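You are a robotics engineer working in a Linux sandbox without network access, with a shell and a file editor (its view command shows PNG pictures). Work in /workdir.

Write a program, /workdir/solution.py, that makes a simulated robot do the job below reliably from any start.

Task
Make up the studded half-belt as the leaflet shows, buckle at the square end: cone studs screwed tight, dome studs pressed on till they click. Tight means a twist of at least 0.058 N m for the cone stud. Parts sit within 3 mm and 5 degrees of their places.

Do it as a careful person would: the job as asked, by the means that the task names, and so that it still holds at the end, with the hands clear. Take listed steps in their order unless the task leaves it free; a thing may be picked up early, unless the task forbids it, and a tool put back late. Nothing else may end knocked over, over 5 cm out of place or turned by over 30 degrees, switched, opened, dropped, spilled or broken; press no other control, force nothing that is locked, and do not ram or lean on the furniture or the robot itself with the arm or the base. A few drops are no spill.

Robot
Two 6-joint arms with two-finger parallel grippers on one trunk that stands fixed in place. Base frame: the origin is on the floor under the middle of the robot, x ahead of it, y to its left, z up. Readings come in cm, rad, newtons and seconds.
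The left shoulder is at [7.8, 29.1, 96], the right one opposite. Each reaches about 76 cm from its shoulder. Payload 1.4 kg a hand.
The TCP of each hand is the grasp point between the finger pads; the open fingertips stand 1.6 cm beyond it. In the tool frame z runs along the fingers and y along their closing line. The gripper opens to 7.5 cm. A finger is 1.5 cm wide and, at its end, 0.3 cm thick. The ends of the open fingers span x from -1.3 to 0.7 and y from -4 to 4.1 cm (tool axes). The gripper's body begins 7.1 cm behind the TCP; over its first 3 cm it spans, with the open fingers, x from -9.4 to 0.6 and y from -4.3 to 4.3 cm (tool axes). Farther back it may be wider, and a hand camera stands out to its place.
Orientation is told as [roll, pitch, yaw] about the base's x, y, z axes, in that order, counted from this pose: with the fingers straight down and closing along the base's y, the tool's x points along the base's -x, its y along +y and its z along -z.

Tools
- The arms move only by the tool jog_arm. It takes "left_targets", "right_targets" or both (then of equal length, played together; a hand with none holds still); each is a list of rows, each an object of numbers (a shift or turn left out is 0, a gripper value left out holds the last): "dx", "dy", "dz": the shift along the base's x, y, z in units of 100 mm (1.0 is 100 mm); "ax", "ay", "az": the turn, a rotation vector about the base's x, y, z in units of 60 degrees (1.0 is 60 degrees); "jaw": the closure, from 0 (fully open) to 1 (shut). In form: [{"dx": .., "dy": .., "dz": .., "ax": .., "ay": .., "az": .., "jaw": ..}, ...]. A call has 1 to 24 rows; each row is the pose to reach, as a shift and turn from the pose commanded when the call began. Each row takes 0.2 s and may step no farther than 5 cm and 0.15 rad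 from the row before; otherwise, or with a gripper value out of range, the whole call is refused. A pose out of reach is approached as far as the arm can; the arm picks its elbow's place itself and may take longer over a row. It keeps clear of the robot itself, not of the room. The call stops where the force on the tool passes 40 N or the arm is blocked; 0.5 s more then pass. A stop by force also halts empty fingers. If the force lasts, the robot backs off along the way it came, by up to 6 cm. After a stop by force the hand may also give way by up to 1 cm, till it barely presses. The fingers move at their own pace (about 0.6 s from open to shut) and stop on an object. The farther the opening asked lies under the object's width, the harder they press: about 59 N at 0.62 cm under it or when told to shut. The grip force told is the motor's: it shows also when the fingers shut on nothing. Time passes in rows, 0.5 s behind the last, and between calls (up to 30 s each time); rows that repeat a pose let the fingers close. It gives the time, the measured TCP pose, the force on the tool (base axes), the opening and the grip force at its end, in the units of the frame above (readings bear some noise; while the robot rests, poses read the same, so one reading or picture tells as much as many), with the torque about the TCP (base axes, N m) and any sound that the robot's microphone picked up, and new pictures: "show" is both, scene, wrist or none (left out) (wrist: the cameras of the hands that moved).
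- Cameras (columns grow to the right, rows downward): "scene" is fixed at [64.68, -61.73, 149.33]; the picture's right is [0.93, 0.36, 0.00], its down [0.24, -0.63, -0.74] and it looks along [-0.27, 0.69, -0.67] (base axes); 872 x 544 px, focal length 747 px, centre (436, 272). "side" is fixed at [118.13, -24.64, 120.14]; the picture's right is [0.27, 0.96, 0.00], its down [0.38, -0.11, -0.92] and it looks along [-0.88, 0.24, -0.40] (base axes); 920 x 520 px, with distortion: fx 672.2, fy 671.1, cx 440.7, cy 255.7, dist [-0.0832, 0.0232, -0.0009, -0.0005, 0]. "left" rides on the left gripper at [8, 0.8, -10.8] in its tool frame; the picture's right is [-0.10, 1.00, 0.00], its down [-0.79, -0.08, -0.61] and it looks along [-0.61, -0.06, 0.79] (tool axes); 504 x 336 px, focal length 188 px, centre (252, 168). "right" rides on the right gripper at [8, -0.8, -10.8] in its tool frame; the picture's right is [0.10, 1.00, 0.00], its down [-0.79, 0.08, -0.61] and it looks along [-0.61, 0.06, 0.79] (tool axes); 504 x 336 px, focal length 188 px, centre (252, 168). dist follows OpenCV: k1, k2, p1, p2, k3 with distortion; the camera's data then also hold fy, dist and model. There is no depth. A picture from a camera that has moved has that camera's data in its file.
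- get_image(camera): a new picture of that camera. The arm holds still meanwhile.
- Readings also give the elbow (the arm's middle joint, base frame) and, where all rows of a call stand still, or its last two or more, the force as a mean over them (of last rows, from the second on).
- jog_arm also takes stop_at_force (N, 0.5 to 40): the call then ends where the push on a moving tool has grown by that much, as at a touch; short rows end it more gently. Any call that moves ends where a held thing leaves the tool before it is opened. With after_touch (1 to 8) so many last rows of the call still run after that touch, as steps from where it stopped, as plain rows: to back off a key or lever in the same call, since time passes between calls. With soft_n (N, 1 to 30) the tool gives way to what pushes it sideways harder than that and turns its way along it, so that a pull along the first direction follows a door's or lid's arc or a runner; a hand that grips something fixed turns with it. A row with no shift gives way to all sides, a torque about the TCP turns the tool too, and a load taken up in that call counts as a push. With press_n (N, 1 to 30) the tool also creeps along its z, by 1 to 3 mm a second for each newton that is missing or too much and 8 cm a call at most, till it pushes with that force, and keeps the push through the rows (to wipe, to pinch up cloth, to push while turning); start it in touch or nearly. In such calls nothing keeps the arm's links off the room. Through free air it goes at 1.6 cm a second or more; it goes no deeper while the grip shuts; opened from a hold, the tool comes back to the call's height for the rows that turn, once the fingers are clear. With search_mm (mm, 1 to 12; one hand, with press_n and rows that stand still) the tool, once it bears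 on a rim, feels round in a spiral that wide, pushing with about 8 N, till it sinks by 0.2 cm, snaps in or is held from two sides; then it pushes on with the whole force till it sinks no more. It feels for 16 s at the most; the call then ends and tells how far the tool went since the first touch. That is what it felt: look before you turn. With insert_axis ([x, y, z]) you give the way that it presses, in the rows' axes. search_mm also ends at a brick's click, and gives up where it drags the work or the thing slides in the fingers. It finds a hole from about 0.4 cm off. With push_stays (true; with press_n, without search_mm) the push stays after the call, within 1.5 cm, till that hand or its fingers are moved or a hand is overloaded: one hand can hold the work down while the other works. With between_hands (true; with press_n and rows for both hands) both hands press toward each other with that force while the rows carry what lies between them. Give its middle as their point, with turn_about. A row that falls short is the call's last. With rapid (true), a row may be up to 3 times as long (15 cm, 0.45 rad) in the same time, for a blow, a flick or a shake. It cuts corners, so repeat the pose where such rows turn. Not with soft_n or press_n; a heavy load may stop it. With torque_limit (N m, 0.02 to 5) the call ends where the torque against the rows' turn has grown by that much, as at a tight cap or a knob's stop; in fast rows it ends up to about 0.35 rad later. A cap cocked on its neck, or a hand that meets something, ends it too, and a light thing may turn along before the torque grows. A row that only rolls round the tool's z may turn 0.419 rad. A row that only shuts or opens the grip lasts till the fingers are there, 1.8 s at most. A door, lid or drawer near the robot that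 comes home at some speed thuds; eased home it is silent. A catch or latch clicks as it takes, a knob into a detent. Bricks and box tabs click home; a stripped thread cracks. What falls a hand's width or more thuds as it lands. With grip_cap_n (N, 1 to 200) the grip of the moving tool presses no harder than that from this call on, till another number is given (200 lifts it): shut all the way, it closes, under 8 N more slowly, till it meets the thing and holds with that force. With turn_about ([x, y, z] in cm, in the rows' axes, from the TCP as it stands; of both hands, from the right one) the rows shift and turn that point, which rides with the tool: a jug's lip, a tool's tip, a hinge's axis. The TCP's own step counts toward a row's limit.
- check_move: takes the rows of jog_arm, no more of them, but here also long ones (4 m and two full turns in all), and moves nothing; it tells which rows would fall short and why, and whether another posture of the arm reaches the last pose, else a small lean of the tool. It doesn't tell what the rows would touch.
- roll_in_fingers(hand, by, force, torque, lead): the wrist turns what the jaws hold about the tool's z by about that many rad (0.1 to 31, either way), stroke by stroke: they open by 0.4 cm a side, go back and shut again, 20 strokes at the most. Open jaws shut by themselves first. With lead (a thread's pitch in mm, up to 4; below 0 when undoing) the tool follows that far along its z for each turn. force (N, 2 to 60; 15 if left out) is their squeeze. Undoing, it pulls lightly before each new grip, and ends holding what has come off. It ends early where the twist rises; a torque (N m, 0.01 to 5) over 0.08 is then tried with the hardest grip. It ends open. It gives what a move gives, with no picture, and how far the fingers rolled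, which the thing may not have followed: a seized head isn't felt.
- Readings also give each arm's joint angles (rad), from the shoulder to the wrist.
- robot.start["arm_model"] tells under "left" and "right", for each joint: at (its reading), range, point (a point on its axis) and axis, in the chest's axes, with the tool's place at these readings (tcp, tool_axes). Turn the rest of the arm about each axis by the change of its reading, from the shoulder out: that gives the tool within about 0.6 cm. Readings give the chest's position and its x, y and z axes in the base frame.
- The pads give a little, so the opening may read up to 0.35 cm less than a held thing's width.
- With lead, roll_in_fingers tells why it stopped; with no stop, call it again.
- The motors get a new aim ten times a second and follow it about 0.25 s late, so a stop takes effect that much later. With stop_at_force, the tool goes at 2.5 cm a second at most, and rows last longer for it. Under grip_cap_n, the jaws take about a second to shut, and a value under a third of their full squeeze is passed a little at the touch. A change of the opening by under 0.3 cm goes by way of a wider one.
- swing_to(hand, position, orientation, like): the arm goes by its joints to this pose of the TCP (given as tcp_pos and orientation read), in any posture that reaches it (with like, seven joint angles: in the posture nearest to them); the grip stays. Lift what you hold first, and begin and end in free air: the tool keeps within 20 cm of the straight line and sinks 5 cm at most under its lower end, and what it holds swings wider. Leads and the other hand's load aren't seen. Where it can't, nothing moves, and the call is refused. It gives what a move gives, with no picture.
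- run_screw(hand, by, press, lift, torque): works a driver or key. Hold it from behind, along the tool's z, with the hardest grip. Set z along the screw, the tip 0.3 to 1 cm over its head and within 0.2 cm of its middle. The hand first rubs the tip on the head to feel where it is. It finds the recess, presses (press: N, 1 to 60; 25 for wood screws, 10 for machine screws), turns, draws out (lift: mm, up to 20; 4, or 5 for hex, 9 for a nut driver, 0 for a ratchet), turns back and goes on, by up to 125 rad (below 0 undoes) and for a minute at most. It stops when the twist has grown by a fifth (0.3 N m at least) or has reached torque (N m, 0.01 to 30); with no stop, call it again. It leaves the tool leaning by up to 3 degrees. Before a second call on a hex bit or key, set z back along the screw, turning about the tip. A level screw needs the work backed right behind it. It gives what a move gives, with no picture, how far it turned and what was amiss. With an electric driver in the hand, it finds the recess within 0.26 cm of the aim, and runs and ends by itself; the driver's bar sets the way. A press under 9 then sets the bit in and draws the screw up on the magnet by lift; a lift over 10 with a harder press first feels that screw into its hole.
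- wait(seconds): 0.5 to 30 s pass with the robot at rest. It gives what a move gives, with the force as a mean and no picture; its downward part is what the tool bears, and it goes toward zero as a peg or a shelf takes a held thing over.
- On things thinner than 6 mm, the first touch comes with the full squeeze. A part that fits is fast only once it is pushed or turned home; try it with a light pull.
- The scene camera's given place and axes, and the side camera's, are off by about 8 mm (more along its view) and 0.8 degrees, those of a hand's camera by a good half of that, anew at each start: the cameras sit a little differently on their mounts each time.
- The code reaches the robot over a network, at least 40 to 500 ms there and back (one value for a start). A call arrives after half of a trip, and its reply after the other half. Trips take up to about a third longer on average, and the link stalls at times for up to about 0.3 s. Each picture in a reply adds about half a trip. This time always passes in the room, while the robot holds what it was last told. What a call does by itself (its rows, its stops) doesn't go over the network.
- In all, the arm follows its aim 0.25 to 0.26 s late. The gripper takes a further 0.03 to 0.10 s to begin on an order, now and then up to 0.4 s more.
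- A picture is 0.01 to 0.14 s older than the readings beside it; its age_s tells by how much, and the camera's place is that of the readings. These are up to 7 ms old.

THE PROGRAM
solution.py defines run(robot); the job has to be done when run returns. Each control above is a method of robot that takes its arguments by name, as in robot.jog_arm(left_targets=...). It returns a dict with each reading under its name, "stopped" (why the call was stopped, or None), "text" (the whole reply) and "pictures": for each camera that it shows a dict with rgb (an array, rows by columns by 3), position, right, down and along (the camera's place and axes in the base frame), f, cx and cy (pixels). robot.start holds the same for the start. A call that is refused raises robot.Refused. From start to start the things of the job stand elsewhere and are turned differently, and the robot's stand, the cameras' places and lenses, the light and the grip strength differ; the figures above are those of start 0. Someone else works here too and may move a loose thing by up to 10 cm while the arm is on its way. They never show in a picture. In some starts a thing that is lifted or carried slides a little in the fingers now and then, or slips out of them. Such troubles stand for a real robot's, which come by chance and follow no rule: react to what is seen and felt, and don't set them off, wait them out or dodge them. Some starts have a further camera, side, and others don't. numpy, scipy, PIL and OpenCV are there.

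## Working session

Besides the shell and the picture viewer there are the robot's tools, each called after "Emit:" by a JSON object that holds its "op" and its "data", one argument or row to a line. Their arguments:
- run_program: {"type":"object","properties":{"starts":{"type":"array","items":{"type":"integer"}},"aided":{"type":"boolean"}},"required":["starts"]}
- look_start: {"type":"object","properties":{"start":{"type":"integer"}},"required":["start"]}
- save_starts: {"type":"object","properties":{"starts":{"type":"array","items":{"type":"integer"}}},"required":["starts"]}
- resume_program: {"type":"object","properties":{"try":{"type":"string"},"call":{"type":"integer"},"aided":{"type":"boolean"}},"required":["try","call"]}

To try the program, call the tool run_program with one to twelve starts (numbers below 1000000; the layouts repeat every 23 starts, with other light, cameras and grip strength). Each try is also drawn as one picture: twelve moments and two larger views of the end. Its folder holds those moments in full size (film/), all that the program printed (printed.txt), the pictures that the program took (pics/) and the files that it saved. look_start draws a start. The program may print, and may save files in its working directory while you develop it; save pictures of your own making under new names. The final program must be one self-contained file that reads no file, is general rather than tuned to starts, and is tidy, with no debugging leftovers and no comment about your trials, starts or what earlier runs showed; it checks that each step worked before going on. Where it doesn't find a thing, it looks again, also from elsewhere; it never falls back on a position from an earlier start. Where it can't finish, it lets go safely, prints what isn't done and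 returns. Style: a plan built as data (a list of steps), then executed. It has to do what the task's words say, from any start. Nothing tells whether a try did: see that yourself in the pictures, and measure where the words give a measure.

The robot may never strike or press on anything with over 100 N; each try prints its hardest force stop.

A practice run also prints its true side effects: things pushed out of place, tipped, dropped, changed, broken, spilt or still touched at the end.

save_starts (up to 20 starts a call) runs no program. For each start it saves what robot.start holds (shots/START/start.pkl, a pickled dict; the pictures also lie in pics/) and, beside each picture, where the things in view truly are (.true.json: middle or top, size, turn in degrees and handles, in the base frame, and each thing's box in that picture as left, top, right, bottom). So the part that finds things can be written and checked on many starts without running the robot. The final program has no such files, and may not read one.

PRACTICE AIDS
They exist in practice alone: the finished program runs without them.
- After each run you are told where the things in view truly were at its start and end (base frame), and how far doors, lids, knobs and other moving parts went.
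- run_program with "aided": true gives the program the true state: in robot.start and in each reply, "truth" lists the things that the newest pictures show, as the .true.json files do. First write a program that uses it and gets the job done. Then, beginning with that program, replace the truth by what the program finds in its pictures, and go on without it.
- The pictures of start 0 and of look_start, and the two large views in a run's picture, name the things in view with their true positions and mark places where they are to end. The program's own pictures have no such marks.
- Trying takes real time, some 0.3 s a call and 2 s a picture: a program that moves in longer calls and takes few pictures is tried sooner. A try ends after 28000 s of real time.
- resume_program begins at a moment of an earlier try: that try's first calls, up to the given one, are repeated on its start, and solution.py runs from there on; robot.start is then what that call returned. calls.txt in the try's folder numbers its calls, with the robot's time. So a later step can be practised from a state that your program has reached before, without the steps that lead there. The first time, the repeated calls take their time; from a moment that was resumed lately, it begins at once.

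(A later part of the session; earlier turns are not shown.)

```bash
cd /workdir; cat src/arm.py; cat src/build.py
```

```text
from survey import *

# ---------------------------------------------------------------- an arm

FULL_OPENING, FINGERTIP = 7.5, 1.65
LINK_MASSES = np.array([1.5, 1.0, 0.47, 0.4, 0.6])
JOINT_STRIDES = np.array([0.14, 0.07, 0.11, 0.12, 0.25, 0.3])  # rad per row; in faster rows the tool dips
JOINT_STIFFNESS = np.repeat([40000.0, 5000.0], 3)  # N cm / rad
# Spreads of what is learned about an arm: joint offsets, sag per N m, the root's pose and a local remainder
ERROR_SPREADS = np.repeat([0.04, 0.04, 0.003, 0.02, 2.5, 0.03, 0.12, 0.005], 3)


class Trouble(Exception):
    """A step did not work, and maybe track of a thing was lost."""

    def __init__(self, what, lost=None):
        super().__init__(what)
        self.lost = lost


def hand_things(pose, opening, mount):
    fingers = [Thing(kind, pose @ Pose([0, side * opening / 2, 0])) for kind, side in (("first finger", -1), ("second finger", 1))]
    return [Thing("hand", pose), Thing("camera", pose @ mount)] + fingers


def parking_posture(side, eye):
    """The posture, swung outward no farther than needed, in which an arm hides next to nothing of the bench from an eye."""
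    rays = np.array(list(itertools.product(range(28, 73, 4), range(-26, 23, 4), [75]))) - eye
    postures = [np.array([-swing, 0, 1.8, 1.35, np.pi / 2, 0]) for swing in (0.45, 1.0, 1.6, 2.4)]
    limbs = [trace(forward_kinematics(side, q)[1][1:5], 3, closed=False)[0] for q in postures]
    limbs = [np.vstack([points, points[-1] - 8 * UP, points[-1] - 16 * UP]) - eye for points in limbs]
    hidden = [np.mean(norm(np.cross(rays[:, None], points)).min(1) < 7 * norm(rays)) for points in limbs]
    return postures[np.argmin(hidden + 0.02 * np.arange(4))]


class Arm:
    """One arm. Its poses are true poses in the work frame; its readings' errors are learned from pictures."""

    def __init__(self, robot, name):
        self.robot, self.name, self.side = robot, name, 1 if name == "left" else -1
        self.base, self.held, self.lead, self.last_seen = Pose(), None, np.zeros(6), np.zeros(6)
        self.errors, self.errors_cov, self.clicked = np.zeros(24), np.diag(ERROR_SPREADS ** 2), False
        self.mount = self.read_pose(robot.start).inverse() @ camera_pose(robot.start["pictures"][name])
        self.tool, self.camera, *self.fingers = hand_things(Pose(), FULL_OPENING, self.mount)
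        self.tool.riders = [self.camera] + self.fingers
        self.take(robot.start)
        self.command = self.joints
        self.home = parking_posture(self.side, robot.start["pictures"]["scene"]["position"])
        self.reserve, self.awkward = 0.36, []  # cm of reach left unused; postures in which there was trouble

    def read_pose(self, reply):
        return Pose(reply[self.name + "_tcp_pos"], Rotation.from_euler("xyz", reply[self.name + "_orientation"]).as_matrix() @ DOWN)

    def take(self, reply):
        self.reply, self.opening = reply, reply[self.name + "_grip_width"]
        self.push, self.twist = reply[self.name + "_wrist_force"][2], reply[self.name + "_torque"][2]
        self.joints = inverse_kinematics(self.side, self.read_pose(reply))[0]
        self.tool.move_to(self.model(self.joints)[0])
        for finger, side in zip(self.fingers, (-1, 1)):
            finger.move_to(self.tool @ Pose([0, side * self.opening / 2, 0]))

    def error_terms(self, q):
        """How each joint's error depends on the learned values, the true base, and the local remainder's weight."""
        pose, points, axes = forward_kinematics(self.side, q)
        centres = np.vstack([(points[1:4] + points[2:5]) / 2, points[5] + np.outer([3.5, 8.0], pose.R[:, 2])])
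        moments = np.cross(centres - points[:, None], -0.0981 * UP) * LINK_MASSES[:, None]
        load = np.triu(np.einsum("jlk,jk->jl", moments, axes), -1).sum(1)
        base = self.base.turned(self.errors[15:18], self.base.at(arm_root(self.side))).shifted(self.errors[12:15])
        return np.hstack([np.eye(6), np.diag(load)]), base, np.exp(-norm(q - self.last_seen))

    def model(self, q):
        """The true tool pose at some joint readings, and its derivative by the learned values."""
        terms, base, nearness = self.error_terms(q)
        pose, points, axes = forward_kinematics(self.side, q + terms @ self.errors[:12])
        pose, points, axes = base @ pose, base.at(points), axes @ base.R.T
        by_joints = np.hstack([np.cross(axes, pose.p - points), axes]).T
        by_base = np.eye(6)
        by_base[:3, 3:] = np.cross(np.eye(3), pose.p - points[0]).T
        pose = pose.turned(nearness * self.errors[21:], pose.p).shifted(nearness * self.errors[18:21])
        return pose, np.hstack([by_joints @ terms, by_base, nearness * np.eye(6)])

    def solve(self, pose):
        """The joint readings that bring the tool to a true pose, and how many cm inside its reach that is."""
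        q = inverse_kinematics(self.side, self.base.inverse() @ pose)[0]
        for _ in range(2):
            terms, base, nearness = self.error_terms(q)
            aim = pose.turned(-nearness * self.errors[21:], pose.p).shifted(-nearness * self.errors[18:21])
            q, slack = inverse_kinematics(self.side, base.inverse() @ aim, self.reserve)
            q = q - terms @ self.errors[:12]
        room = np.minimum(q - JOINT_RANGE[:, 0], JOINT_RANGE[:, 1] - q).min()
        return q, min(slack - self.reserve, 6.4 * max(q[2] - FOREARM_BEND, 0) ** 2 - self.reserve, 10 * room - 0.4)

    def doubt(self):
        """Moves the local remainder to the present posture; gives the covariance of the tool's pose there."""
        fade = np.r_[np.ones(18), np.full(6, self.error_terms(self.joints)[2])]
        self.errors, self.last_seen = self.errors * fade, self.joints
        fade[18:] *= 0.9
        self.errors_cov = self.errors_cov * np.outer(fade, fade) + np.diag((1 - fade ** 2) * ERROR_SPREADS ** 2)
        J = self.model(self.joints)[1]
        return J @ self.errors_cov @ J.T + spread(0.12, 0.4)

    def learn(self, cov):
        """Takes in that the tool has been seen at its present pose, with this covariance."""
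        before = self.errors
        for _ in range(3):
            pose, J = self.model(self.joints)
            gain = self.errors_cov @ J.T @ np.linalg.inv(J @ self.errors_cov @ J.T + 3 * cov + spread(0.02, 0.08))
            self.errors = before + gain @ (self.tool - pose + J @ (self.errors - before))
        self.errors_cov = self.errors_cov - gain @ J @ self.errors_cov
        self.errors[18:] += self.tool - self.model(self.joints)[0]

    def jog(self, path, opening=None, **options):
        """Commands the joints along a path; tells whether a torque limit stopped it."""
        steps, pace = [self.command], 2.3 if options.get("rapid") else 1
        for q in np.clip(path, *JOINT_RANGE.T):
            marks = [forward_kinematics(self.side, mark)[0] for mark in np.linspace(steps[-1], q, 5)]
            strides = norm(np.reshape([b - a for a, b in zip(marks, marks[1:])], (4, 2, 3)))
            rows = max((4 * strides / [3.8, 0.125]).max() / pace, (np.abs(q - steps[-1]) / JOINT_STRIDES).max())
            steps += list(np.linspace(steps[-1], q, int(rows) + 2)[1:])
        show = options.pop("show", "none")
        for first in range(0, len(steps) - 1, 24):
            part = np.array(steps[first:first + 25])
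            start, *poses = (forward_kinematics(self.side, q)[0] for q in part)
            rows = [dict(zip(("dx", "dy", "dz", "ax", "ay", "az"),
                             np.r_[(pose.p - start.p) / 10, rotvec(pose.R @ start.R.T) / (60 * DEG)].tolist())) for pose in poses]
            if opening is not None:
                rows[0]["jaw"] = float(np.clip(1 - opening / FULL_OPENING, 0, 1))
            reply = self.robot.jog_arm(**{self.name + "_targets": rows}, **options,
                                       show=show if first + 25 >= len(steps) else "none")
            self.take(reply)
            short = "out of reach" in reply["text"]
            self.command = self.joints if reply["stopped"] or short else part[-1]
            self.clicked |= bool(re.search("heard:.*(snap|click)", reply["text"]))
            if self.held and (self.opening < 0.15 or "left the tool" in reply["text"]):
                raise Trouble(f"the {self.held.kind} slipped out of the fingers", self.release())
            if short:
                raise Trouble(f"the {self.name} arm fell short of a pose")
            if reply["stopped"] and "torque" not in reply["stopped"]:
                if self.joints[2] < 0.68:  # near full stretch, the joints' friction alone reads as a great force
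                    self.reserve += max(self.solve(self.tool)[1], 0) + 0.25
                    self.jog([self.solve(self.tool)[0]])
                raise Trouble(reply["stopped"])
            if reply["stopped"]:
                return True
        return False

    def hold(self, thing, carry):
        self.held, self.carry = thing, carry
        self.tool.riders.append(thing)

    def release(self):
        thing, self.held = self.held, None
        self.tool.riders.remove(thing)
        return thing

    def placing(self, pose):
        """The tool pose that gives the held part a pose."""
        return pose @ self.held.inverse() @ self.tool

    def lowest(self, pose, parts=()):
        """How high the lowest point of some parts, or of the whole hand and its load, would be at a tool pose."""
        return min((pose @ self.tool.inverse()).at(thing.corners)[:, 2].min() for thing in parts or self.tool.family())

    def along(self, poses, opening=None, **options):
        """Moves through poses that are meant relative to where the tool now is."""
        lag = self.command - self.solve(self.tool)[0]
        return self.jog([self.solve(pose)[0] + lag for pose in poses], opening, **options)

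    def slide(self, shift, step=1.0, opening=None, **options):
        count = int(norm(shift) / step) + 1
        return self.along([self.tool.shifted(shift * (i + 1) / count) for i in range(count)], opening, **options)

    def set_jaws(self, opening, force=200, **options):
        return self.jog([self.command], opening, grip_cap_n=force, **options)

    def pressing(self, poses, force, **options):
        """Moves through poses while the fingertips press straight down with about a force, which they must already do."""
        path = [self.solve(pose)[0] for pose in [self.tool] + poses]
        path = [q + force * self.give(q) for q in path]
        return self.jog(path[1:] + (self.command - path[0]), **options)

    def give(self, q):
        """How far the command must lead each joint for the fingertips to press straight down with 1 N."""
        pose, points, axes = forward_kinematics(self.side, q)
        return np.cross(pose.at(FINGERTIP * UP) - points, axes)[:, 2] / JOINT_STIFFNESS

    def press(self, force):
        """Changes the downward push by about so many newtons."""
        self.jog([self.command + share * force * self.give(self.joints) for share in (0.5, 1)])

    def sweep(self, poses, lag, opening, force=0.0, **options):
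        """Sets the jaws and moves through poses, pressing down with a force. lag keeps the command's lead for the next such move."""
        now = self.command - self.solve(self.tool)[0]
        shares = np.sqrt(np.linspace(0, 1, len(poses) + 1)[1:])
        path = [self.solve(pose)[0] + now + share * (lag - now) for pose, share in zip(poses, shares)]
        self.jog([self.command] + [q + force * self.give(q) for q in path], opening, **options)
        if norm(self.tool.p - poses[-1].p) > 1.2:
            raise Trouble("something holds the hand off its way")
        if force:
            lag += 0.4 * (force - self.push) * self.give(self.joints)
        end = poses[-1].shifted((self.tool.p - poses[-1].p) * UP * bool(force))
        lag += 0.6 * (self.solve(end)[0] - self.joints)

    def approach(self, goal, before=(), opening=None, **options):
        """Comes down to a pose slowly and always in the same way, so that friction and backlash repeat themselves."""
        path = [self.solve(goal.shifted(height * UP))[0] + self.lead - [aside, 0, 0, 0, 0, 0]
                for height, aside in zip(np.linspace(1, 0, 6), (0.009, 0.005, 0.002, 0, 0, 0))]
        self.jog([*before, *path], opening, **options)
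        change = self.command - self.joints - self.lead
        self.lead = self.lead + change * (0.6 if norm(self.tool.p - goal.p) < 0.15 else 1)

    def settle(self, goal, within):
        """Repeats the approach till the readings have the fingertips at a pose."""
        for attempt in range(4):
            self.approach(goal)
            if norm((goal.at(FINGERTIP * UP) - self.tool.at(FINGERTIP * UP)) / within) < 1 + 0.2 * attempt:
                break

    def lower(self, goal, press=0.55):
        """Goes on down to a pose in short steps; gives up where the command is press cm ahead of the tool."""
        aim = height = self.tool.p[2] - goal.p[2]
        while height > 0.08 and height - aim < press:
            aims = aim - np.clip(height, 0.15, 0.3) * np.array([0.5, 1])
            self.jog([self.solve(goal.shifted(a * UP))[0] + self.lead for a in aims])
            aim, height = aims[-1], self.tool.p[2] - goal.p[2]
        return height - aim

    def ease_off(self):
        """Rises till the hand hardly presses any more."""
        for _ in range(4):
            if self.push > 2.5:
                self.slide(self.push / 20 * UP)

    def travel(self, goal, opening=None, clear=4.8, **options):
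        """Goes to a pose, keeping the hand and its load so high above the bench on the way."""
        ends = [self.solve(pose)[0] for pose in (self.tool, goal)]
        marks = np.linspace(*ends, int(np.abs(ends[1] - ends[0]).max() / 0.12) + 2)
        poses = [self.model(q)[0] for q in marks]
        lifts = [max(0, clear - self.lowest(pose), 5 - 2 * self.leaflet_gap(pose, q)) for pose, q in zip(poses, marks)]
        lifts[-1] = max(lifts[-1], 1.5)
        path = [self.solve(pose.shifted(lift * UP))[0] for pose, lift in zip(poses, lifts)]
        self.command, self.lead = self.command - self.lead, np.zeros(6)
        self.approach(goal, path[:1] + path, opening, **options)

    def park(self):
        """Draws the arm back to its own side, out of the other's way and the scene camera's."""
        start, home = (forward_kinematics(self.side, q)[0] for q in (self.command, self.home))
        if norm(start.p - home.p) > 3:
            lifted = start.shifted(np.clip(home.p[2] - 12 - start.p[2], 0, 6) * UP)
            self.jog([inverse_kinematics(self.side, lifted, 1.5)[0], self.home])

    def leaflet_gap(self, pose, q):
        """How much room the motor that sticks out from the wrist has to the leaflets."""
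        read, points, axes = forward_kinematics(self.side, q)
        return LEAFLET.local(pose.at(read.local(points[4] + 7 * self.side * axes[4])))[2] - 4

    def strain(self, pose):
        """What it costs to work at a pose; endless where the arm cannot."""
        q, spare = self.solve(pose)
        if spare < 0.04 or (spare := min(spare, trunk_gap(self.side, q))) < 0.04:
            return np.inf
        shunned = sum(3 * np.exp(-(norm(q - other) / 0.4) ** 2) for other in self.awkward)
        cramped = 2 * max(0, 2.15 - spare) ** 2 + 0.15 * max(0, 3 - self.leaflet_gap(pose, q)) ** 2
        return cramped + 0.2 * q[5] ** 2 + 0.2 * (q[4] - np.pi / 2) ** 2 + shunned

    @property
    def root(self):
        return self.base.at(arm_root(self.side))

    def heading(self, point):
        return bearing(point - self.root)
import sys,re
mods=['geom','shapes','vis','survey','arm','cell','grasp','skills','job']
import os
mods=[m for m in mods if os.path.exists(f'/workdir/src/{m}.py')]
src=[re.sub(r'^from (%s) import \*\n\n?'%'|'.join(mods),'',open(f'/workdir/src/{m}.py').read(),flags=re.M) for m in mods]
s='\n\n'.join(src)
if len(sys.argv)==1: s=re.sub(r'^ *say\(.*\n','',s,flags=re.M)
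else:
    s+=open('/workdir/src/harness.py').read()+open('/workdir/src/xlib.py').read()+'\n'+'\n'.join(sys.argv[2:])+'\n'+open('/workdir/src/'+sys.argv[1]).read()
open('/workdir/solution.py','w').write(s); compile(s,'solution.py','exec'); print(len(s.split('\n')),'lines')
```

```bash
cd /workdir; cat src/cell.py; cat src/grasp.py
```

```text
from arm import *

# ---------------------------------------------------------------- the bench and what is on it


class Bench:
    """Keeps track of the arms and of all things by the cameras."""

    def __init__(self, robot):
        self.robot, self.arms = robot, [Arm(robot, "left"), Arm(robot, "right")]
        self.mat, self.strap = Thing("mat"), Thing("backing strap")
        self.things, self.scene = [self.mat, self.strap], None
        self.strap.cov = flat(0.3, 1, self.strap)

    def in_sight(self):
        return self.things + [thing for arm in self.arms for thing in [arm.tool] + arm.fingers]

    def standing(self):
        return [thing for thing in self.things if all(thing is not arm.held for arm in self.arms)]

    def picture(self, camera):
        return self.robot.get_image(camera=camera)["pictures"][camera]

    def bare(self, points):
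        """Whether the scene camera shows nothing but the bench's top at some points."""
        seen = sample(self.scene.colour, self.scene.project(points))[:, :2]
        return np.mean(norm(seen - BENCH[:2]) < 0.25) > 0.9 and (np.clip(points, *WORK_AREA) == points).all()

    def make_way(self, working=None):
        for arm in self.arms:
            if arm is not working:
                arm.park()

    def survey(self, astray=()):
        """Looks over the bench with the scene camera; forgets what is no longer where it was and finds what is missing."""
        self.make_way()
        picture = self.picture("scene")
        pose = self.scene or find_mat(picture)
        if pose is None:
            raise Trouble("the mat is not to be seen")
        if self.scene is None:
            base = pose @ camera_pose(picture).inverse()
            for arm in self.arms:
                arm.base = Pose(base.inverse().p, rot(-base.yaw * UP)).inverse()
                arm.take(arm.reply)
        self.scene = view = View(picture, pose, self.things)
        for thing in [thing for thing in self.things if thing not in self.strap.riders]:
            if not any(track(view, thing, flat(*reach, thing)) for reach in ((0.05, 0.3), (0.7, 4), (2.5, 12))):
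                self.forget(thing)
                if thing in self.things and not any(track(view, thing, flat(0.7, 4, thing), guess=guess)
                                                    for guess in whereabouts(view, thing)):
                    raise Trouble(f"the {thing.kind} is not to be seen")
        find_kit(view, KIT, astray)
        self.things = view.things

    def forget(self, thing):
        if thing in self.things[2:]:
            self.things.remove(thing)
            self.set_riders([rider for rider in self.strap.riders if rider is not thing])

    def set_riders(self, riders):
        """Notes which parts are on the backing strap."""
        self.strap.riders, faced = riders, any(rider.kind == "face strap" for rider in riders)
        for rider in riders:
            rider.covered = faced and rider.p[2] < BACKING_TOP + 0.3

    def calibrate(self, arm):
        """Learns where the arm's camera sits and how far off its readings are, from a few looks at the mat."""
        shots, heading, distance = [], arm.heading(self.mat.p), norm(arm.root[:2])
        short = max(10, distance - 39)
        for height, swing, pitch, roll, opening in ((19, 0, -5, 0, 7.5), (15, 35, -12, 10, 4.5), (15, -35, 0, -10, 2.5)):
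            axes = tool_axes(heading + swing * DEG, (pitch + 1.2 * short) * DEG, roll * DEG)
            arm.travel(Pose(rot(heading * UP) @ [-short, 0, height], axes), opening, 13, show="wrist")
            shots.append(arm.reply)
        hands = [hand_things(Pose(), reply[arm.name + "_grip_width"], arm.mount) for reply in shots]
        views = [View(reply["pictures"][arm.name], arm.mount, hand[2:]) for reply, hand in zip(shots, hands)]
        fingers, arm.mount.riders = [finger for view in views for finger in view.things], views
        mount = Unknown(arm.mount, spread((0.3, 0.3, 0.5), 0.45, arm.mount.R))
        align(views, fingers, mount)
        refine(views, fingers, [mount])
        arm.mount.riders = []
        arm.camera.move_to(arm.tool @ arm.mount)
        for reply in shots:
            arm.take(reply)
            self.look(arm)

    def measure_load(self, arm, view):
        """Measures how the held part sits. It has slid in the fingers only if that fits the picture clearly better."""
        thing, small = arm.held, arm.held.kind in ROUND
        slid = spread((0.2, 0.04, 0.2), (1.5, 2, 1.5), arm.tool.R)
        refine([view], [thing], [Unknown(thing, spread(0.015, 0.3) if small else slid / 2)], FINE_STAGES[2 * small:])
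        for wide in (1, 16):
            if (least := max(0.55, thing.match + (0.15 if small else 0.05))) < (0.95 if wide == 1 else 0.78):
                track(view, thing, wide * slid, least)

    def look(self, arm):
        """Measures the hand, its load and the things around in a picture of the hand's camera."""
        picture = arm.reply.get("pictures", {}).get(arm.name) or self.picture(arm.name)
        view, standing = View(picture, arm.camera, self.in_sight()), self.standing()
        view.hidden[int(view.centre[1] + 0.27 * view.f):] = 1
        arm.camera.riders = [view]
        hand = Unknown(arm.tool, 2 * arm.doubt())
        loose = [Unknown(thing, thing.cov) for thing in standing if thing.cov.any()]
        unsure = [u for u in loose if np.trace(u.cov[:3, :3]) > 0.25 ** 2]
        sure = [thing for thing in standing if all(thing not in u.pose.family() for u in unsure)]
        if arm.held:
            self.measure_load(arm, view)
        locate([view], sure, hand, 10 if np.trace(hand.cov) > 1 else 3)
        for unknown in unsure:
            align([view], unknown.pose.family(), unknown)
        refine([view], standing, [hand] + loose)
        arm.camera.riders = []
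        located = matching(standing) > 0.45
        for unknown in loose:
            if located and matching(unknown.pose.family()) > 0.4 and unknown.pose not in self.strap.riders:
                unknown.pose.cov = unknown.cov + flat(0.02, 0.1, unknown.pose)
            else:
                unknown.step(-unknown.x)
        if not located:
            arm.take(arm.reply)
            raise Trouble("the hand's camera does not show what it should")
        arm.learn(hand.cov)
        return view

    def expect(self, arm, thing, shift=0.0, turn=0.0):
        """Looks for a thing that may have slid by about so many cm and turned by so many degrees."""
        thing = self.strap if thing in self.strap.riders else thing
        thing.cov = thing.cov + flat(shift, turn, thing)
        view = self.look(arm)
        if matching(thing.family()) < 0.42 and sum(member.shown for member in thing.family()) > 8 * len(thing.family()):
            raise Trouble(f"the {thing.kind} is not where it should be", thing)
        return view

    def hooked(self, arm):
        """Pulls the held part up by degrees; tells whether the backing strap comes along."""
        lying, start = self.strap.shifted(), arm.held.p
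        arm.slide(1.1 * UP, 0.3)
        try:
            for _ in range(8):
                arm.slide(0.4 * UP, 0.3, show="wrist")
                self.strap.cov = spread((0.15, 0.15, 0.3), (2, 1.5, 0.5))
                self.look(arm)
                upward = np.cross(start - arm.camera.p, np.cross(UP, start - arm.camera.p))
                parted = (arm.held.p - self.strap.at(lying.local(start))) @ upward / upward[2]
                risen = arm.held.p[2] - start[2]
                say('    hooked', risen, parted, matching(self.strap.family()))
                if risen > 0.8 or (risen > 0.3 and parted < 0.35 * risen):
                    break
            return parted < 0.5 * risen
        finally:
            self.strap.move_to(lying)
            self.strap.cov = flat(0.2, 1, self.strap)

    def hover(self, point, distance, swing=0):
        """Has the hand that can do so most easily point at a place from a distance; gives its arm."""
        options = []
        for arm, pitch, share, back in itertools.product(self.arms, range(-20, 51, 10), (1, 0.4), (0, 5, 10, 15)):
            axes = tool_axes(arm.heading(point) + share * swing * DEG, pitch * DEG)
            pose = Pose(point - distance * axes[:, 2] - back * rot(arm.heading(point) * UP)[:, 0], axes)
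            pose = pose.shifted(max(0, 5 - arm.lowest(pose)) * UP)
            options.append((arm.strain(pose) + (pitch / 20) ** 2 + back - 5 * share, arm, pose))
        cost, arm, pose = min(options, key=lambda option: option[0])
        if cost == np.inf:
            raise Trouble("no hand gets near enough to look")
        self.make_way(arm)
        arm.travel(pose, FULL_OPENING, show="wrist")
        return arm

    def choose(self, kind, seat):
        """The unused part of a kind that is nearest to a seat. If none is known, the hands' cameras search the bench."""
        spots, goal = list(itertools.product((0, -18, 16), (-12, 8), [0])), self.strap.at(seat.p)
        while True:
            for thing in sorted(self.things, key=lambda thing: norm(thing.p - goal)):
                if thing.kind == kind and (thing not in self.strap.riders or norm(thing.p - goal) < 1.5):
                    return thing
            if not spots:
                raise Trouble(f"no {kind} is to be found")
            with contextlib.suppress(Trouble):
                view = self.look(self.hover(np.array(spots.pop(0)), 13))
                known = len(view.things)
                find_kit(view, [kind], [kind])
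                self.things += view.things[known:]

    def examine(self, thing, seat):
        """Measures from two sides how a part lies, which may be in its seat."""
        self.set_riders([rider for rider in self.strap.riders if rider is not thing])
        thing.cov, fits = flat(0.3, 2, thing), []
        views = [self.expect(self.hover(thing.p, 6, swing), self.strap, 0.15, 1) for swing in (-25, 25)]
        cov = spread(0.3, 0) if thing.kind in ROUND else spread(0.4, (6, 6, 3))
        for guess, doubt in [(thing.shifted(), cov)] + [(self.strap @ seat, cov / 25)] * int(norm(thing.p - self.strap.at(seat.p)) < 2):
            thing.move_to(guess)
            fits.append((locate(views, [thing], Unknown(thing, doubt), 3, 0.85), thing.shifted()))
        match, pose = max(fits, key=lambda fit: fit[0])
        thing.move_to(pose)
        say('    examined', [round(fit[0], 2) for fit in fits], thing.p, thing.tilt / DEG, truth(self, thing))
        if match < 0.42:
            raise Trouble(f"the {thing.kind} is not where it should be", thing)
        level = support(thing, self.things)
        if thing.tilt < 3 * DEG and abs(thing.p[2] - level) < 0.2:
            thing.move_to(Pose([*thing.p[:2], level], rot(thing.yaw * UP)))
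            thing.cov = flat(0.1, 1, thing)

    def sits(self, thing, seat, high=0.0):
        """Whether a part is in its seat, or straight over it by no more than a height."""
        off = misfit(thing, self.strap @ seat)
        if thing.kind not in WIRES and norm(off).max() > OUTER_HOLES.get(thing.kind, 0):
            off = misfit(thing, self.strap @ seat.turned(np.pi * UP, seat.p))
        off[:, 2] -= np.clip(off[:, 2], 0, high)
        return norm(off).max() < 0.3 and thing.tilt < 4 * DEG

    def fix(self, thing, seat):
        """Notes that a part now rides on the backing strap."""
        thing.move_to(self.strap @ seat)
        thing.cov = flat(0.03, 0.3, thing)
        self.set_riders([rider for rider in self.strap.riders if rider is not thing] + [thing])

    def check_seat(self, arm, thing, seat):
        """Makes sure that a part lies where it belongs on the backing strap."""
        self.fix(thing, seat)
        view = self.expect(arm, self.strap, 0.2, 1)
        track(view, thing, spread((0.04, 0.04, 0.25), 0 if thing.kind in ROUND else (2, 2, 0.5)), thing.match + 0.05)
        say('    seat', thing.kind, thing.match, thing.p - self.strap.at(seat.p), thing.tilt / DEG, 'strap', self.strap.p, self.strap.yaw / DEG, truth(self, thing))
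        if thing.match < 0.45 or not self.sits(thing, seat):
            self.examine(thing, seat)
        if not self.sits(thing, seat):
            raise Trouble(f"the {thing.kind} does not sit in its place")
        self.fix(thing, seat)
from cell import *

# ---------------------------------------------------------------- choosing a hand and a grip

# Of each part: its width, the height of its sides, how far down them the fingertips may reach, and where along it
PINCH = {"buckle tab": (3.62, 0.6, (0.8, 0.53), (-1.2, -2.8, 0.6, 2.4)), "ring tab": (3.62, 0.6, (0.8, 0.53), (-0.7, -2.4, 1.0, 2.7)),
         "filler strip": (3.68, 0.6, (0.8, 0.53), (0.0, -0.8, -2.4, 2.4, -4.1)), "face strap": (4.0, 0.35, (0.65, 0.3), (0.0, -1.5, 3.0)),
         "rosette washer": (2.55, 0.29, (0.55, 0.25), (0.0,)), "cone stud": (1.37, 0.75, (0.6,), (0.0,)),
         "dome stud": (1.53, 0.63, (0.48,), (0.0,))}
PAD_OUTLINE = trace([(0.7, 0, -1.3), (0.66, 0, FINGERTIP), (-0.49, 0, FINGERTIP), (-2.8, 0, -1.3)], 0.02)[0]
Carry = namedtuple("Carry", "cost arm grip start end")


class Grip(Pose):
    """The tool's pose in the frame of a part that lies between its fingertips, depth cm from their leading corner."""

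    def __init__(self, point, width, depth, pitch, roll=0, yaw=0, cost=0.0):
        pad = PAD_OUTLINE @ tool_axes(0, pitch * DEG).T
        tip = pad[pad[:, 2] < pad[:, 2].min() + depth]
        pinch = np.array([(tip[:, 0].min() + tip[:, 0].max()) / 2, 0, tip[:, 2].max()]) @ tool_axes(0, pitch * DEG)
        axes = tool_axes(yaw * DEG, pitch * DEG, roll * DEG)
        super().__init__(point - axes @ pinch, axes)
        self.point, self.width, self.opening = np.array(point, float), width, width + 1.2
        self.cost = cost + ((pitch - 10) / 25) ** 2 + max(0, pitch - 46) / 2


class Scoop(Grip):
    """The farthest reaching way to take the filler: the hand lies on its side, one finger under the part's edge."""

    def __init__(self, pitch, roll, yaw, along):
        self.inward = rot(yaw * DEG * UP)[:, 1] * np.sign(roll)
        self.span, self.slope = np.ptp(SHAPES["filler strip"].solids[0].corners @ self.inward), (90 - abs(roll)) * DEG
        middle = 1.1 * (np.sin(self.slope) * self.inward + np.cos(self.slope) * UP)
        point = middle - self.span / 2 * self.inward + along * np.cross(UP, self.inward)
        super().__init__(point, 0.6, 1.2, pitch, roll, yaw, 20 * self.slope ** 2 + 0.2 * self.span)
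        self.opening = 2.2

    def raised(self, angle):
        """The part's pose when its near edge is raised by an angle."""
        return Pose().turned(angle * np.cross(UP, self.inward), self.span / 2 * self.inward)


@functools.cache
def grips(kind, scoops=False):
    """The ways to hold a part, the best first."""
    width, height, depths, places = PINCH[kind]
    slants = [(0, depth, 8 * (depths[0] - depth)) for depth in depths]
    if kind not in ROUND:
        slants += [(roll, max(depths[0], 0.33 + width / 2 * abs(roll) * DEG), 1 + (roll / 8) ** 2)
                   for roll in (-18, -14, -11, -6, 6, 11, 14, 18)]
    ways = itertools.product(slants, range(-30, 51, 4), (0, 180) if kind in WIRES else (0,), places)
    found = [Grip([along, 0, height], width, depth, pitch, roll, yaw, cost + abs(along - places[0]))
             for (roll, depth, cost), pitch, yaw, along in ways]
    if scoops and kind == "filler strip":
        found += [Scoop(*way) for way in itertools.product(range(-20, 41, 10), (-60, -54, 54, 60), (0, 90), (-0.4, 0, 0.4))]
    return sorted(found, key=lambda grip: grip.cost)


class Site:
    """A place where a part is taken or left."""

    def __init__(self, bench, thing, pose):
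        count = 24 if thing.kind in ROUND else 1 if thing.kind in WIRES else 2
        self.poses = [pose @ Pose(R=rot(2 * np.pi * i / count * UP)) for i in range(count)]
        self.near = [other for other in bench.things if other is not thing and other.distance(pose.p) < 20]
        self.skin, self.known = np.vstack([other.at(other.shape.skin()) for other in self.near + [bench.mat]]), {}

    def gap(self, parts):
        corners = np.vstack([part.corners for part in parts])
        skin = self.skin[((self.skin > corners.min(0) - 1.2) & (self.skin < corners.max(0) + 1.2)).all(1)]
        return min([part.distance(skin).min() for part in parts if len(skin)] + [corners[:, 2].min()]
                   + [thing.distance(corners).min() for thing in self.near])

    def crowding(self, arm, pose, grip):
        """What it costs that the hand comes close to the bench or to things."""
        hand, camera, *fingers = hand_things(pose, grip.width, arm.mount) + hand_things(pose, grip.opening, arm.mount)[2:]
        if (body := self.gap([hand, camera])) < 0.3 or self.gap(fingers) < 0.01:
            return np.inf
        beside = self.gap([Thing(finger.kind, finger.shifted(0.4 * UP)) for finger in fingers])
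        return 8 * max(0, 1 - body / 1.2) ** 2 + 8 * max(0, 1 - beside / 0.45) ** 2

    def stance(self, arm, grip):
        """The cost and the one among the part's alike poses at which an arm best holds it here with a grip."""
        if (arm, grip) not in self.known:
            lift = (REST_TOP - self.poses[0].p[2]) * UP * isinstance(grip, Scoop)
            tools, best = [pose.shifted(lift) @ grip for pose in self.poses], (np.inf, None)
            for cost, i in sorted((arm.strain(tool), i) for i, tool in enumerate(tools)):
                if cost < best[0] and (cost := cost + self.crowding(arm, tools[i], grip)) < best[0]:
                    best = (cost, self.poses[i])
            self.known[arm, grip] = best
        return self.known[arm, grip]


def plan_carry(bench, source, target, ways, limit=np.inf):
    """The easiest way to take a part from one site to another, if there is one that costs under a limit."""
    best = None
    for grip, arm in itertools.product(ways, bench.arms):
        if grip.cost < limit and (cost := grip.cost + source.stance(arm, grip)[0]) < limit:
            if (cost := cost + target.stance(arm, grip)[0]) < limit:
                limit, best = cost, Carry(cost, arm, grip, source.stance(arm, grip)[1], target.stance(arm, grip)[1])
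    return best


def free_spots(bench, thing, near, yaws):
    """Poses at which a part would lie on the bare bench with room around it, the nearest to a point first."""
    low, high = (pick(thing.local(thing.corners), 0) for pick in (np.min, np.max))
    outline = np.stack(np.meshgrid(*(np.linspace(low[i] - 1.0, high[i] + 1.0, int(high[i] - low[i]) + 4) for i in (0, 1)), [0.2]), -1).reshape(-1, 3)
    grid = np.array(list(itertools.product(range(-30, 31, 2), range(-26, 21, 2), [0])))
    grid = grid[bench.arms[0].base.local(grid)[:, 0] > 30]
    for point, yaw in itertools.product(grid[np.argsort(norm(grid - near))], yaws):
        spot = Pose(point, rot(yaw * UP))
        if bench.bare(spot.at(outline)) and all(other.distance(spot.at(outline)).min() > 0.2
                                                for other in bench.things if other is not thing):
            yield spot


def plan_relay(bench, thing, source, target, limit):
    """A way to take a part to a free spot from which it is easily taken on, if both cost under a limit."""
    best, between = None, np.mean([arm.root for arm in bench.arms], 0) * 0.2
    for spot in itertools.islice(free_spots(bench, thing, between, np.arange(8) * np.pi / 4), 0, 60, 3):
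        site = Site(bench, thing, spot)
        first = plan_carry(bench, source, site, grips(thing.kind, True), limit)
        onward = first and plan_carry(bench, target, site, grips(thing.kind), limit - first.cost)
        if onward:
            limit, best = first.cost + onward.cost, first
    return best


def plan_strokes(bench, thing, centre):
    """The arm, the grip and the first and last bearing for the longest easy clockwise stroke about an upright stud."""
    site, worth, best = Site(bench, thing, Pose(centre)), -np.inf, None
    for arm, pitch in itertools.product(bench.arms, range(14, 51, 4)):
        yaws = arm.heading(centre) + np.arange(80, -81, -5) * DEG
        grip = Grip([0, 0, 0.7], PINCH[thing.kind][0], 0.55, pitch)
        tools = [Pose(centre, rot(yaw * UP)) @ grip for yaw in yaws]
        easy = [arm.strain(tool) < 4 and site.crowding(arm, tool, grip) < 2 for tool in tools]
        for fine, run in itertools.groupby(zip(easy, yaws), lambda pair: pair[0]):
            run = [yaw for _, yaw in run]
            if fine and len(run) > 4 and len(run) - 2 * grip.cost > worth:
                worth, best = len(run) - 2 * grip.cost, (arm, grip, run[0], run[-1])
    return best
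```

```bash
cd /workdir; cat src/vis.py
```

```text
from shapes import *

# ---------------------------------------------------------------- measuring poses in pictures

FINE_STAGES = (3.0, 1.0), (2.0, 0.5), (1.5, 0.35)  # how far an edge is sought, and how near it should lie (pixels)


def sample(image, uv, mode=cv2.INTER_LINEAR):
    grid = np.clip(uv, -1e4, 1e4).reshape(len(uv), -1, 2).astype(np.float32)
    return cv2.remap(image, grid, None, mode, borderMode=cv2.BORDER_REPLICATE).reshape(uv.shape[:-1] + image.shape[2:])


def colour_cast(hues):
    """The hue that grey has in a picture: the one that is common there, and beside which the bench's hue is common too."""
    counts, edges, _ = np.histogram2d(*hues[::4, ::4].reshape(-1, 2).T, 120, [(-1.2, 1.2)] * 2)
    counts = cv2.GaussianBlur(counts, (0, 0), 3)
    both = counts * np.roll(counts, np.rint(np.divide(BENCH[:2], -0.02)).astype(int), (0, 1))
    return edges[list(np.unravel_index(both.argmax(), both.shape))] + 0.01


class View(Pose):
    """A picture, the pose of its camera and the things that may show in it."""

    def __init__(self, picture, pose, things=()):
        super().__init__(pose.p, pose.R)
        self.things = list(things)
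        self.f, self.centre = picture["f"], np.array([picture["cx"], picture["cy"]]) - 0.5
        self.rgb = np.asarray(picture["rgb"], np.float32)
        red, green, blue = cv2.split(np.log(cv2.GaussianBlur(self.rgb, (0, 0), 0.6) + 6))
        self.colour = cv2.merge([red - green, green - blue, 0.4 * green - 1.8])
        self.colour[..., :2] -= colour_cast(self.colour[..., :2])
        glare = np.clip((green - 5.25) / 0.15, 0, 1) * np.clip(3 - np.abs(red - green - 0.07) / 0.05, 0, 1)
        self.gilded = self.colour + glare[..., None] * (np.float32(GILT) - self.colour)
        self.size = np.array(self.rgb.shape[1::-1])
        self.hidden = np.zeros(self.rgb.shape[:2], np.uint8)

    def project(self, points):
        c = self.local(points)
        return c[..., :2] / np.maximum(c[..., 2:], 0.01) * self.f + self.centre

    def rays(self, uv):
        xy = (np.asarray(uv, float) - self.centre) / self.f
        return np.concatenate([xy, np.ones_like(xy[..., :1])], -1) @ self.R.T

    def shows(self, uv):
        ij = np.clip(np.rint(uv), 0, self.size - 1).astype(int)
        return ((uv > 3) & (uv < self.size - 4)).all(-1) & (self.hidden[ij[..., 1], ij[..., 0]] == 0)

    def flow(self, points):
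        """Pixels that each point moves for each cm that it moves in the room (n x 2 x 3)."""
        c = self.local(points)[:, :, None]
        return (self.R.T[:2] - c[:, :2] / c[:, 2:] * self.R[:, 2]) * self.f / c[:, 2:]

    def cast(self, uv):
        """Depth, colour and number of the first thing on the ray through each pixel."""
        depth, colour, owner = np.full(len(uv), np.inf), np.tile(BENCH, (len(uv), 1)), np.full(len(uv), -1)
        rays, (u, v) = self.rays(uv), uv.T.copy()
        for number, thing in enumerate(self.things):
            eye = thing.local(self.p)
            for solid in thing.shape.solids:
                box = self.project(thing.at(solid.corners))
                (u0, v0), (u1, v1) = box.min(0), box.max(0)
                rows = np.flatnonzero((u > u0) & (u < u1) & (v > v0) & (v < v1))
                if len(rows):
                    rate = solid.planes[:, :3] @ (rays[rows] @ thing.R).T + 1e-12
                    meet = -(solid.planes[:, :3] @ eye + solid.planes[:, 3])[:, None] / rate
                    entry = np.where(rate < 0, meet, -np.inf)
                    near = entry.max(0)
                    hit = (near < np.where(rate > 0, meet, np.inf).min(0)) & (near > 0) & (near < depth[rows])
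                    rows = rows[hit]
                    depth[rows], colour[rows], owner[rows] = near[hit], solid.colours[entry[:, hit].argmax(0)], number
        return depth, colour, owner


def edge_points(view, thing):
    """Rows of point, stride and kind along a thing's edges as the view sees them, in the thing's own frame."""
    eye, runs = thing.local(view.p), list(thing.shape.lines)
    for points, strides, thick in thing.shape.plates:
        facing = np.cross(strides, eye - points)[:, 2] < 0
        runs += [(points, strides, OUTLINE), (points[facing] - thick * UP, strides[facing], OUTLINE)]
    for points in thing.shape.rounds:
        uv = view.project(thing.at(points))
        if np.abs(uv - view.centre).max() < view.size[0]:
            hull = cv2.convexHull(uv.astype(np.float32), clockwise=True, returnPoints=False)[:, 0]
            runs.append((*trace(points[hull], 0.1), OUTLINE))
    return np.vstack([np.zeros((0, 7))] + [np.c_[p, s, np.full(len(p), kind)] for p, s, kind in runs if not thing.covered])


class Edges:
    """The points on the edges of some things that a view should show. What lies behind the vague ones is not known."""

    def __init__(self, view, things, spacing=2.0):
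        rows = [edge_points(view, thing) for thing in things]
        self.view = view
        self.owner = np.concatenate([np.full(len(r), view.things.index(t)) for r, t in zip(rows, things)])
        self.own, self.kind = np.vstack(rows)[:, :3], np.vstack(rows)[:, 6]
        self.uv = view.project(self.points())
        stride = view.project(np.vstack([t.at(r[:, :3] + 0.1 * r[:, 3:6]) for r, t in zip(rows, things)])) - self.uv
        self.stride = 10 * norm(stride) + 1e-9
        self.normal = 10 * np.c_[-stride[:, 1], stride[:, 0]] / self.stride[:, None]
        self.keep(view.shows(self.uv) & (np.arange(len(self.uv)) * 0.618 % 1 < self.stride / spacing))
        offsets = np.array([-2.4, -1.0, 1.0, 2.4])[:, None, None]
        depth, colour, owner = (a.reshape(4, len(self.uv), *a.shape[1:])
                                for a in view.cast((self.uv + offsets * self.normal).reshape(-1, 2)))
        self.contrast = (0.4 * (colour[0] - colour[3]) + 0.6 * (colour[1] - colour[2]))
        self.clean = (norm(colour[0] - colour[1]) < 0.01) & (norm(colour[2] - colour[3]) < 0.01)
        rays = view.rays(self.uv)
        ground = view.p + rays * view.p[2] / np.maximum(-rays[:, 2:], 1e-3)
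        self.vague = (owner[2] < 0) & (np.clip(ground, *WORK_AREA) != ground).any(1)
        distance = view.local(self.points())[:, 2]
        in_front = (depth[2] > 0.95 * distance) | (owner[2] == self.owner)
        outline = in_front & (norm(colour[1] - colour[2]) > 0.15) & (norm(self.contrast) > 0.15)
        inside = (owner == self.owner).all(0) & (depth[1] + depth[2] > 2 * distance - 0.4)
        self.keep((owner[1] == self.owner) & np.where(self.kind == OUTLINE, outline, inside))

    def keep(self, rows):
        vars(self).update({name: value[rows] for name, value in vars(self).items() if name != "view"})

    def colours(self, uv):
        """The picture's colours at pixels near each point (... x n x 2); on a washer, glare counts as its gilding."""
        gilt = np.array([thing.kind == "rosette washer" for thing in self.view.things])[self.owner]
        colours = sample(self.view.colour, uv)
        if gilt.any():
            colours[:, gilt] = sample(self.view.gilded, uv[:, gilt])
        return colours

    def points(self):
        points = self.own.copy()
        for number in np.unique(self.owner):
            points[self.owner == number] = self.view.things[number].at(self.own[self.owner == number])
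        return points

    def flow(self, unknowns):
        """Pixels that each point moves for a unit step of each unknown (n x 2 x unknowns)."""
        points, parts = self.points(), []
        flow = self.view.flow(points)
        for unknown in unknowns:
            family = unknown.pose.family()
            moves = np.array([(t in family) - (self.view in family) for t in self.view.things])[self.owner]
            part, rows = np.zeros((len(points), 2, len(unknown.x))), moves != 0
            lever = np.cross((points[rows] - unknown.pose.p)[:, None], flow[rows])
            part[rows] = np.concatenate([flow[rows], lever], 2) @ unknown.basis * moves[rows, None, None]
            parts.append(part)
        return np.concatenate(parts, 2)

    def search(self, reach):
        """Finds, within reach pixels across each edge, the picture's edge that looks most like it."""
        self.found, self.weight = self.uv, np.zeros(len(self.uv))
        if not len(self.uv):
            return self
        steps, kind = np.arange(-reach - 2, reach + 2.1, 0.5), self.kind[:, None]
        width = np.select([self.kind == OUTLINE, self.kind == RIM], [0.9, 0.4], np.clip(self.stride, 1, 6))
        along = np.c_[self.normal[:, 1], -self.normal[:, 0]] * width[:, None]
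        across = self.uv[:, None] + steps[:, None] * self.normal[:, None]
        rgb = sum(sample(self.view.rgb, across + a * along[:, None], cv2.INTER_CUBIC) for a in np.linspace(-1, 1, 5)) / 5
        grey, slope = rgb.mean(2), rgb[:, 4:-2] - rgb[:, 2:-4] + 0.5 * (rgb[:, 5:-1] - rgb[:, 1:-5])
        ridge = grey[:, 3:-3] - (grey[:, :-6] + grey[:, 6:]) / 2
        strength = np.select([kind == DARK_LINE, kind == LIGHT_LINE, kind == RIM],
                             [-2 * ridge, ridge, slope.mean(2)], norm(slope) / np.sqrt(3))
        colour = self.colours(across.swapaxes(0, 1)).swapaxes(0, 1)
        change = colour[:, :-6] - colour[:, 6:]
        agreed = (change * self.contrast[:, None]).sum(2) / (norm(self.contrast)[:, None] + 1e-9)
        alike = np.clip(2.5 * agreed / (norm(change) + 1e-9) - 0.5, 0, 1) * np.clip(
            4 * agreed / (norm(self.contrast)[:, None] + 0.1) - 0.5, 0, 1)
        alike[(self.kind != OUTLINE) | self.vague] = 1
        a, b, c = strength[:, :-2], strength[:, 1:-1], strength[:, 2:]
        quality = (b >= a) * (b > c) * np.clip(b / 7 - 1, 0, 1) * alike[:, 1:-1]
        shift = steps[4:-4] + 0.25 * np.clip((c - a) / np.maximum(2 * b - a - c, 1e-6), -1, 1)
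        best = np.arange(len(b)), np.argmax(quality * np.sqrt(np.abs(b)) * (1 - 0.5 * (steps[4:-4] / reach) ** 2), 1)
        self.found, self.weight = self.uv + shift[best][:, None] * self.normal, quality[best]
        return self

    def miss(self):
        return ((self.found - self.view.project(self.points())) * self.normal).sum(1)


class Unknown:
    """A pose that a fit may change, within what its covariance allows."""

    def __init__(self, pose, cov):
        values, vectors = np.linalg.eigh(cov)
        self.pose = pose
        self.basis = vectors[:, values > 1e-10] * np.sqrt(values[values > 1e-10])
        self.x, self.cov = np.zeros(self.basis.shape[1]), cov

    def step(self, change):
        self.x = self.x + change
        shift, turn = (self.basis @ change).reshape(2, 3)
        self.pose.move_to(Pose(self.pose.p + shift, rot(turn) @ self.pose.R))


def align(views, things, unknown, seed=0):
    """Brings one unknown pose to within a pixel or two, by a narrowing random search on colour contrasts."""
    if not things:
        return
    random, root = np.random.default_rng(seed), 1.3 * np.eye(len(unknown.x))
    for level in range(5):
        sets = [e for e in (Edges(v, [t for t in things if t in v.things], 1.0) for v in views) if len(e.uv) > 5]
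        for e in sets:
            e.keep((e.kind == OUTLINE) | (e.kind == RIM))
            J = np.einsum("ni,nik->nk", e.normal, e.flow([unknown])) @ root
            worth = np.sqrt((J @ np.linalg.inv(J.T @ J + 10 * np.eye(len(root))) * J).sum(1) + 1e-9) ** 1.5
            e.keep(random.choice(len(J), min(3 * len(J), 400), p=worth / worth.sum()) if len(J) else [])
        sets = [(e, e.flow([unknown])) for e in sets if len(e.uv) > 5]
        widths = [norm(np.einsum("ni,nik->nk", e.normal, flow) @ root) for e, flow in sets]
        if not sets or np.percentile(np.concatenate(widths), 90) < 0.9:
            return
        probes = []
        for (e, flow), width in zip(sets, widths):
            offset = (1.2 + np.minimum(width, 25) * random.uniform(0, 1, (2, len(width)))) * [[-1], [1]]
            offset[:, e.kind == RIM] = [[-1.2], [1.5]]
            uv = e.uv + offset[..., None] * e.normal
            wanted = np.subtract(*e.view.cast(uv.reshape(-1, 2))[1].reshape(2, -1, 3))
            wanted[e.kind == RIM] = BLACK
            probes.append((e, uv, flow, wanted.astype(np.float32)))
        mean = 0.0
        for _ in range(3):
            tries = mean + random.standard_normal((300, len(root))) @ root.T
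            score = -0.5 * norm(tries + unknown.x) ** 2
            for e, uv, flow, wanted in probes:
                moved = np.moveaxis(flow @ tries.T, 2, 0)
                change = e.colours(uv[0] + moved) - e.colours(uv[1] + moved)
                size = np.maximum(norm(change), 0.7 * norm(wanted) + 0.05) * np.maximum(norm(wanted), 0.5)
                score += 150 * (np.einsum("tnc,nc->tn", change, wanted) / size).mean(1)
            best = tries[np.argsort(-score)[:24]]
            mean = best[:12].mean(0)
            root = np.linalg.cholesky(0.85 * np.cov(best.T).reshape(len(root), -1) + 0.15 * root @ root.T)
        unknown.step(mean)


def refine(views, things, unknowns, stages=FINE_STAGES):
    """Moves the unknown poses till the things' edges lie on the pictures'; notes how well each thing matches."""
    sizes = np.cumsum([0] + [len(u.x) for u in unknowns])
    for reach, width in stages:
        sets = [Edges(v, [t for t in things if t in v.things]).search(reach) for v in views]
        J = np.vstack([np.einsum("ni,nik->nk", e.normal, e.flow(unknowns)) for e in sets])
        trust = np.concatenate([e.weight * np.where(e.clean & ~e.vague, 1, 0.3) for e in sets])
        for widen in (3, 2, 1, 1, 1):
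            miss = np.concatenate([e.miss() for e in sets])
            weight = trust / (1 + (miss / (widen * width)) ** 2) ** 2 / (2 * width) ** 2
            cov = np.linalg.inv(J.T @ (J * weight[:, None]) + np.eye(sizes[-1]))
            change = cov @ (J.T @ (weight * miss) - np.concatenate([u.x for u in unknowns]))
            for unknown, a, b in zip(unknowns, sizes, sizes[1:]):
                unknown.step(change[a:b])
                unknown.cov = unknown.basis @ cov[a:b, a:b] @ unknown.basis.T
    hits = [(e.weight > 0.3) & (np.abs(e.miss()) < 1.0) for e in sets]
    for thing in things:
        mine = np.concatenate([hit[(e.owner == e.view.things.index(thing)) & (~e.vague | (e.weight > 0.3))]
                               for e, hit in zip(sets, hits) if thing in e.view.things])
        thing.match, thing.shown = mine.sum() / max(len(mine), 10), len(mine)


def matching(things):
    """The share of some things' edge points that the last fit found in its pictures."""
    return sum(thing.match * thing.shown for thing in things) / max(sum(thing.shown for thing in things), 1)


def locate(views, things, unknown, tries, enough=0.65):
    """Fits an unknown pose, anew if the things match poorly; keeps the best fit and gives how well it matches."""
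    start, fits = unknown.pose.shifted(), []
    for seed in range(tries):
        unknown.pose.move_to(start)
        unknown.x = np.zeros_like(unknown.x)
        align(views, things, unknown, seed)
        refine(views, things, [unknown])
        fits.append((matching(things), unknown.pose.shifted(), unknown.x))
        if fits[-1][0] > enough:
            break
    match, pose, unknown.x = max(fits, key=lambda fit: fit[0])
    unknown.pose.move_to(pose)
    return match


def track(view, thing, cov, least=0.45, guess=None):
    """Fits a thing near a guess or where it is thought to be; leaves it as it was if the picture does not bear that out."""
    before, match = thing.shifted(), thing.match
    thing.move_to(guess or before)
    thing.match = locate([view], thing.family(), Unknown(thing, cov), 2, max(least, 0.65))
    if not (found := thing.match >= least):
        thing.move_to(before)
        thing.match = match
    return found
```

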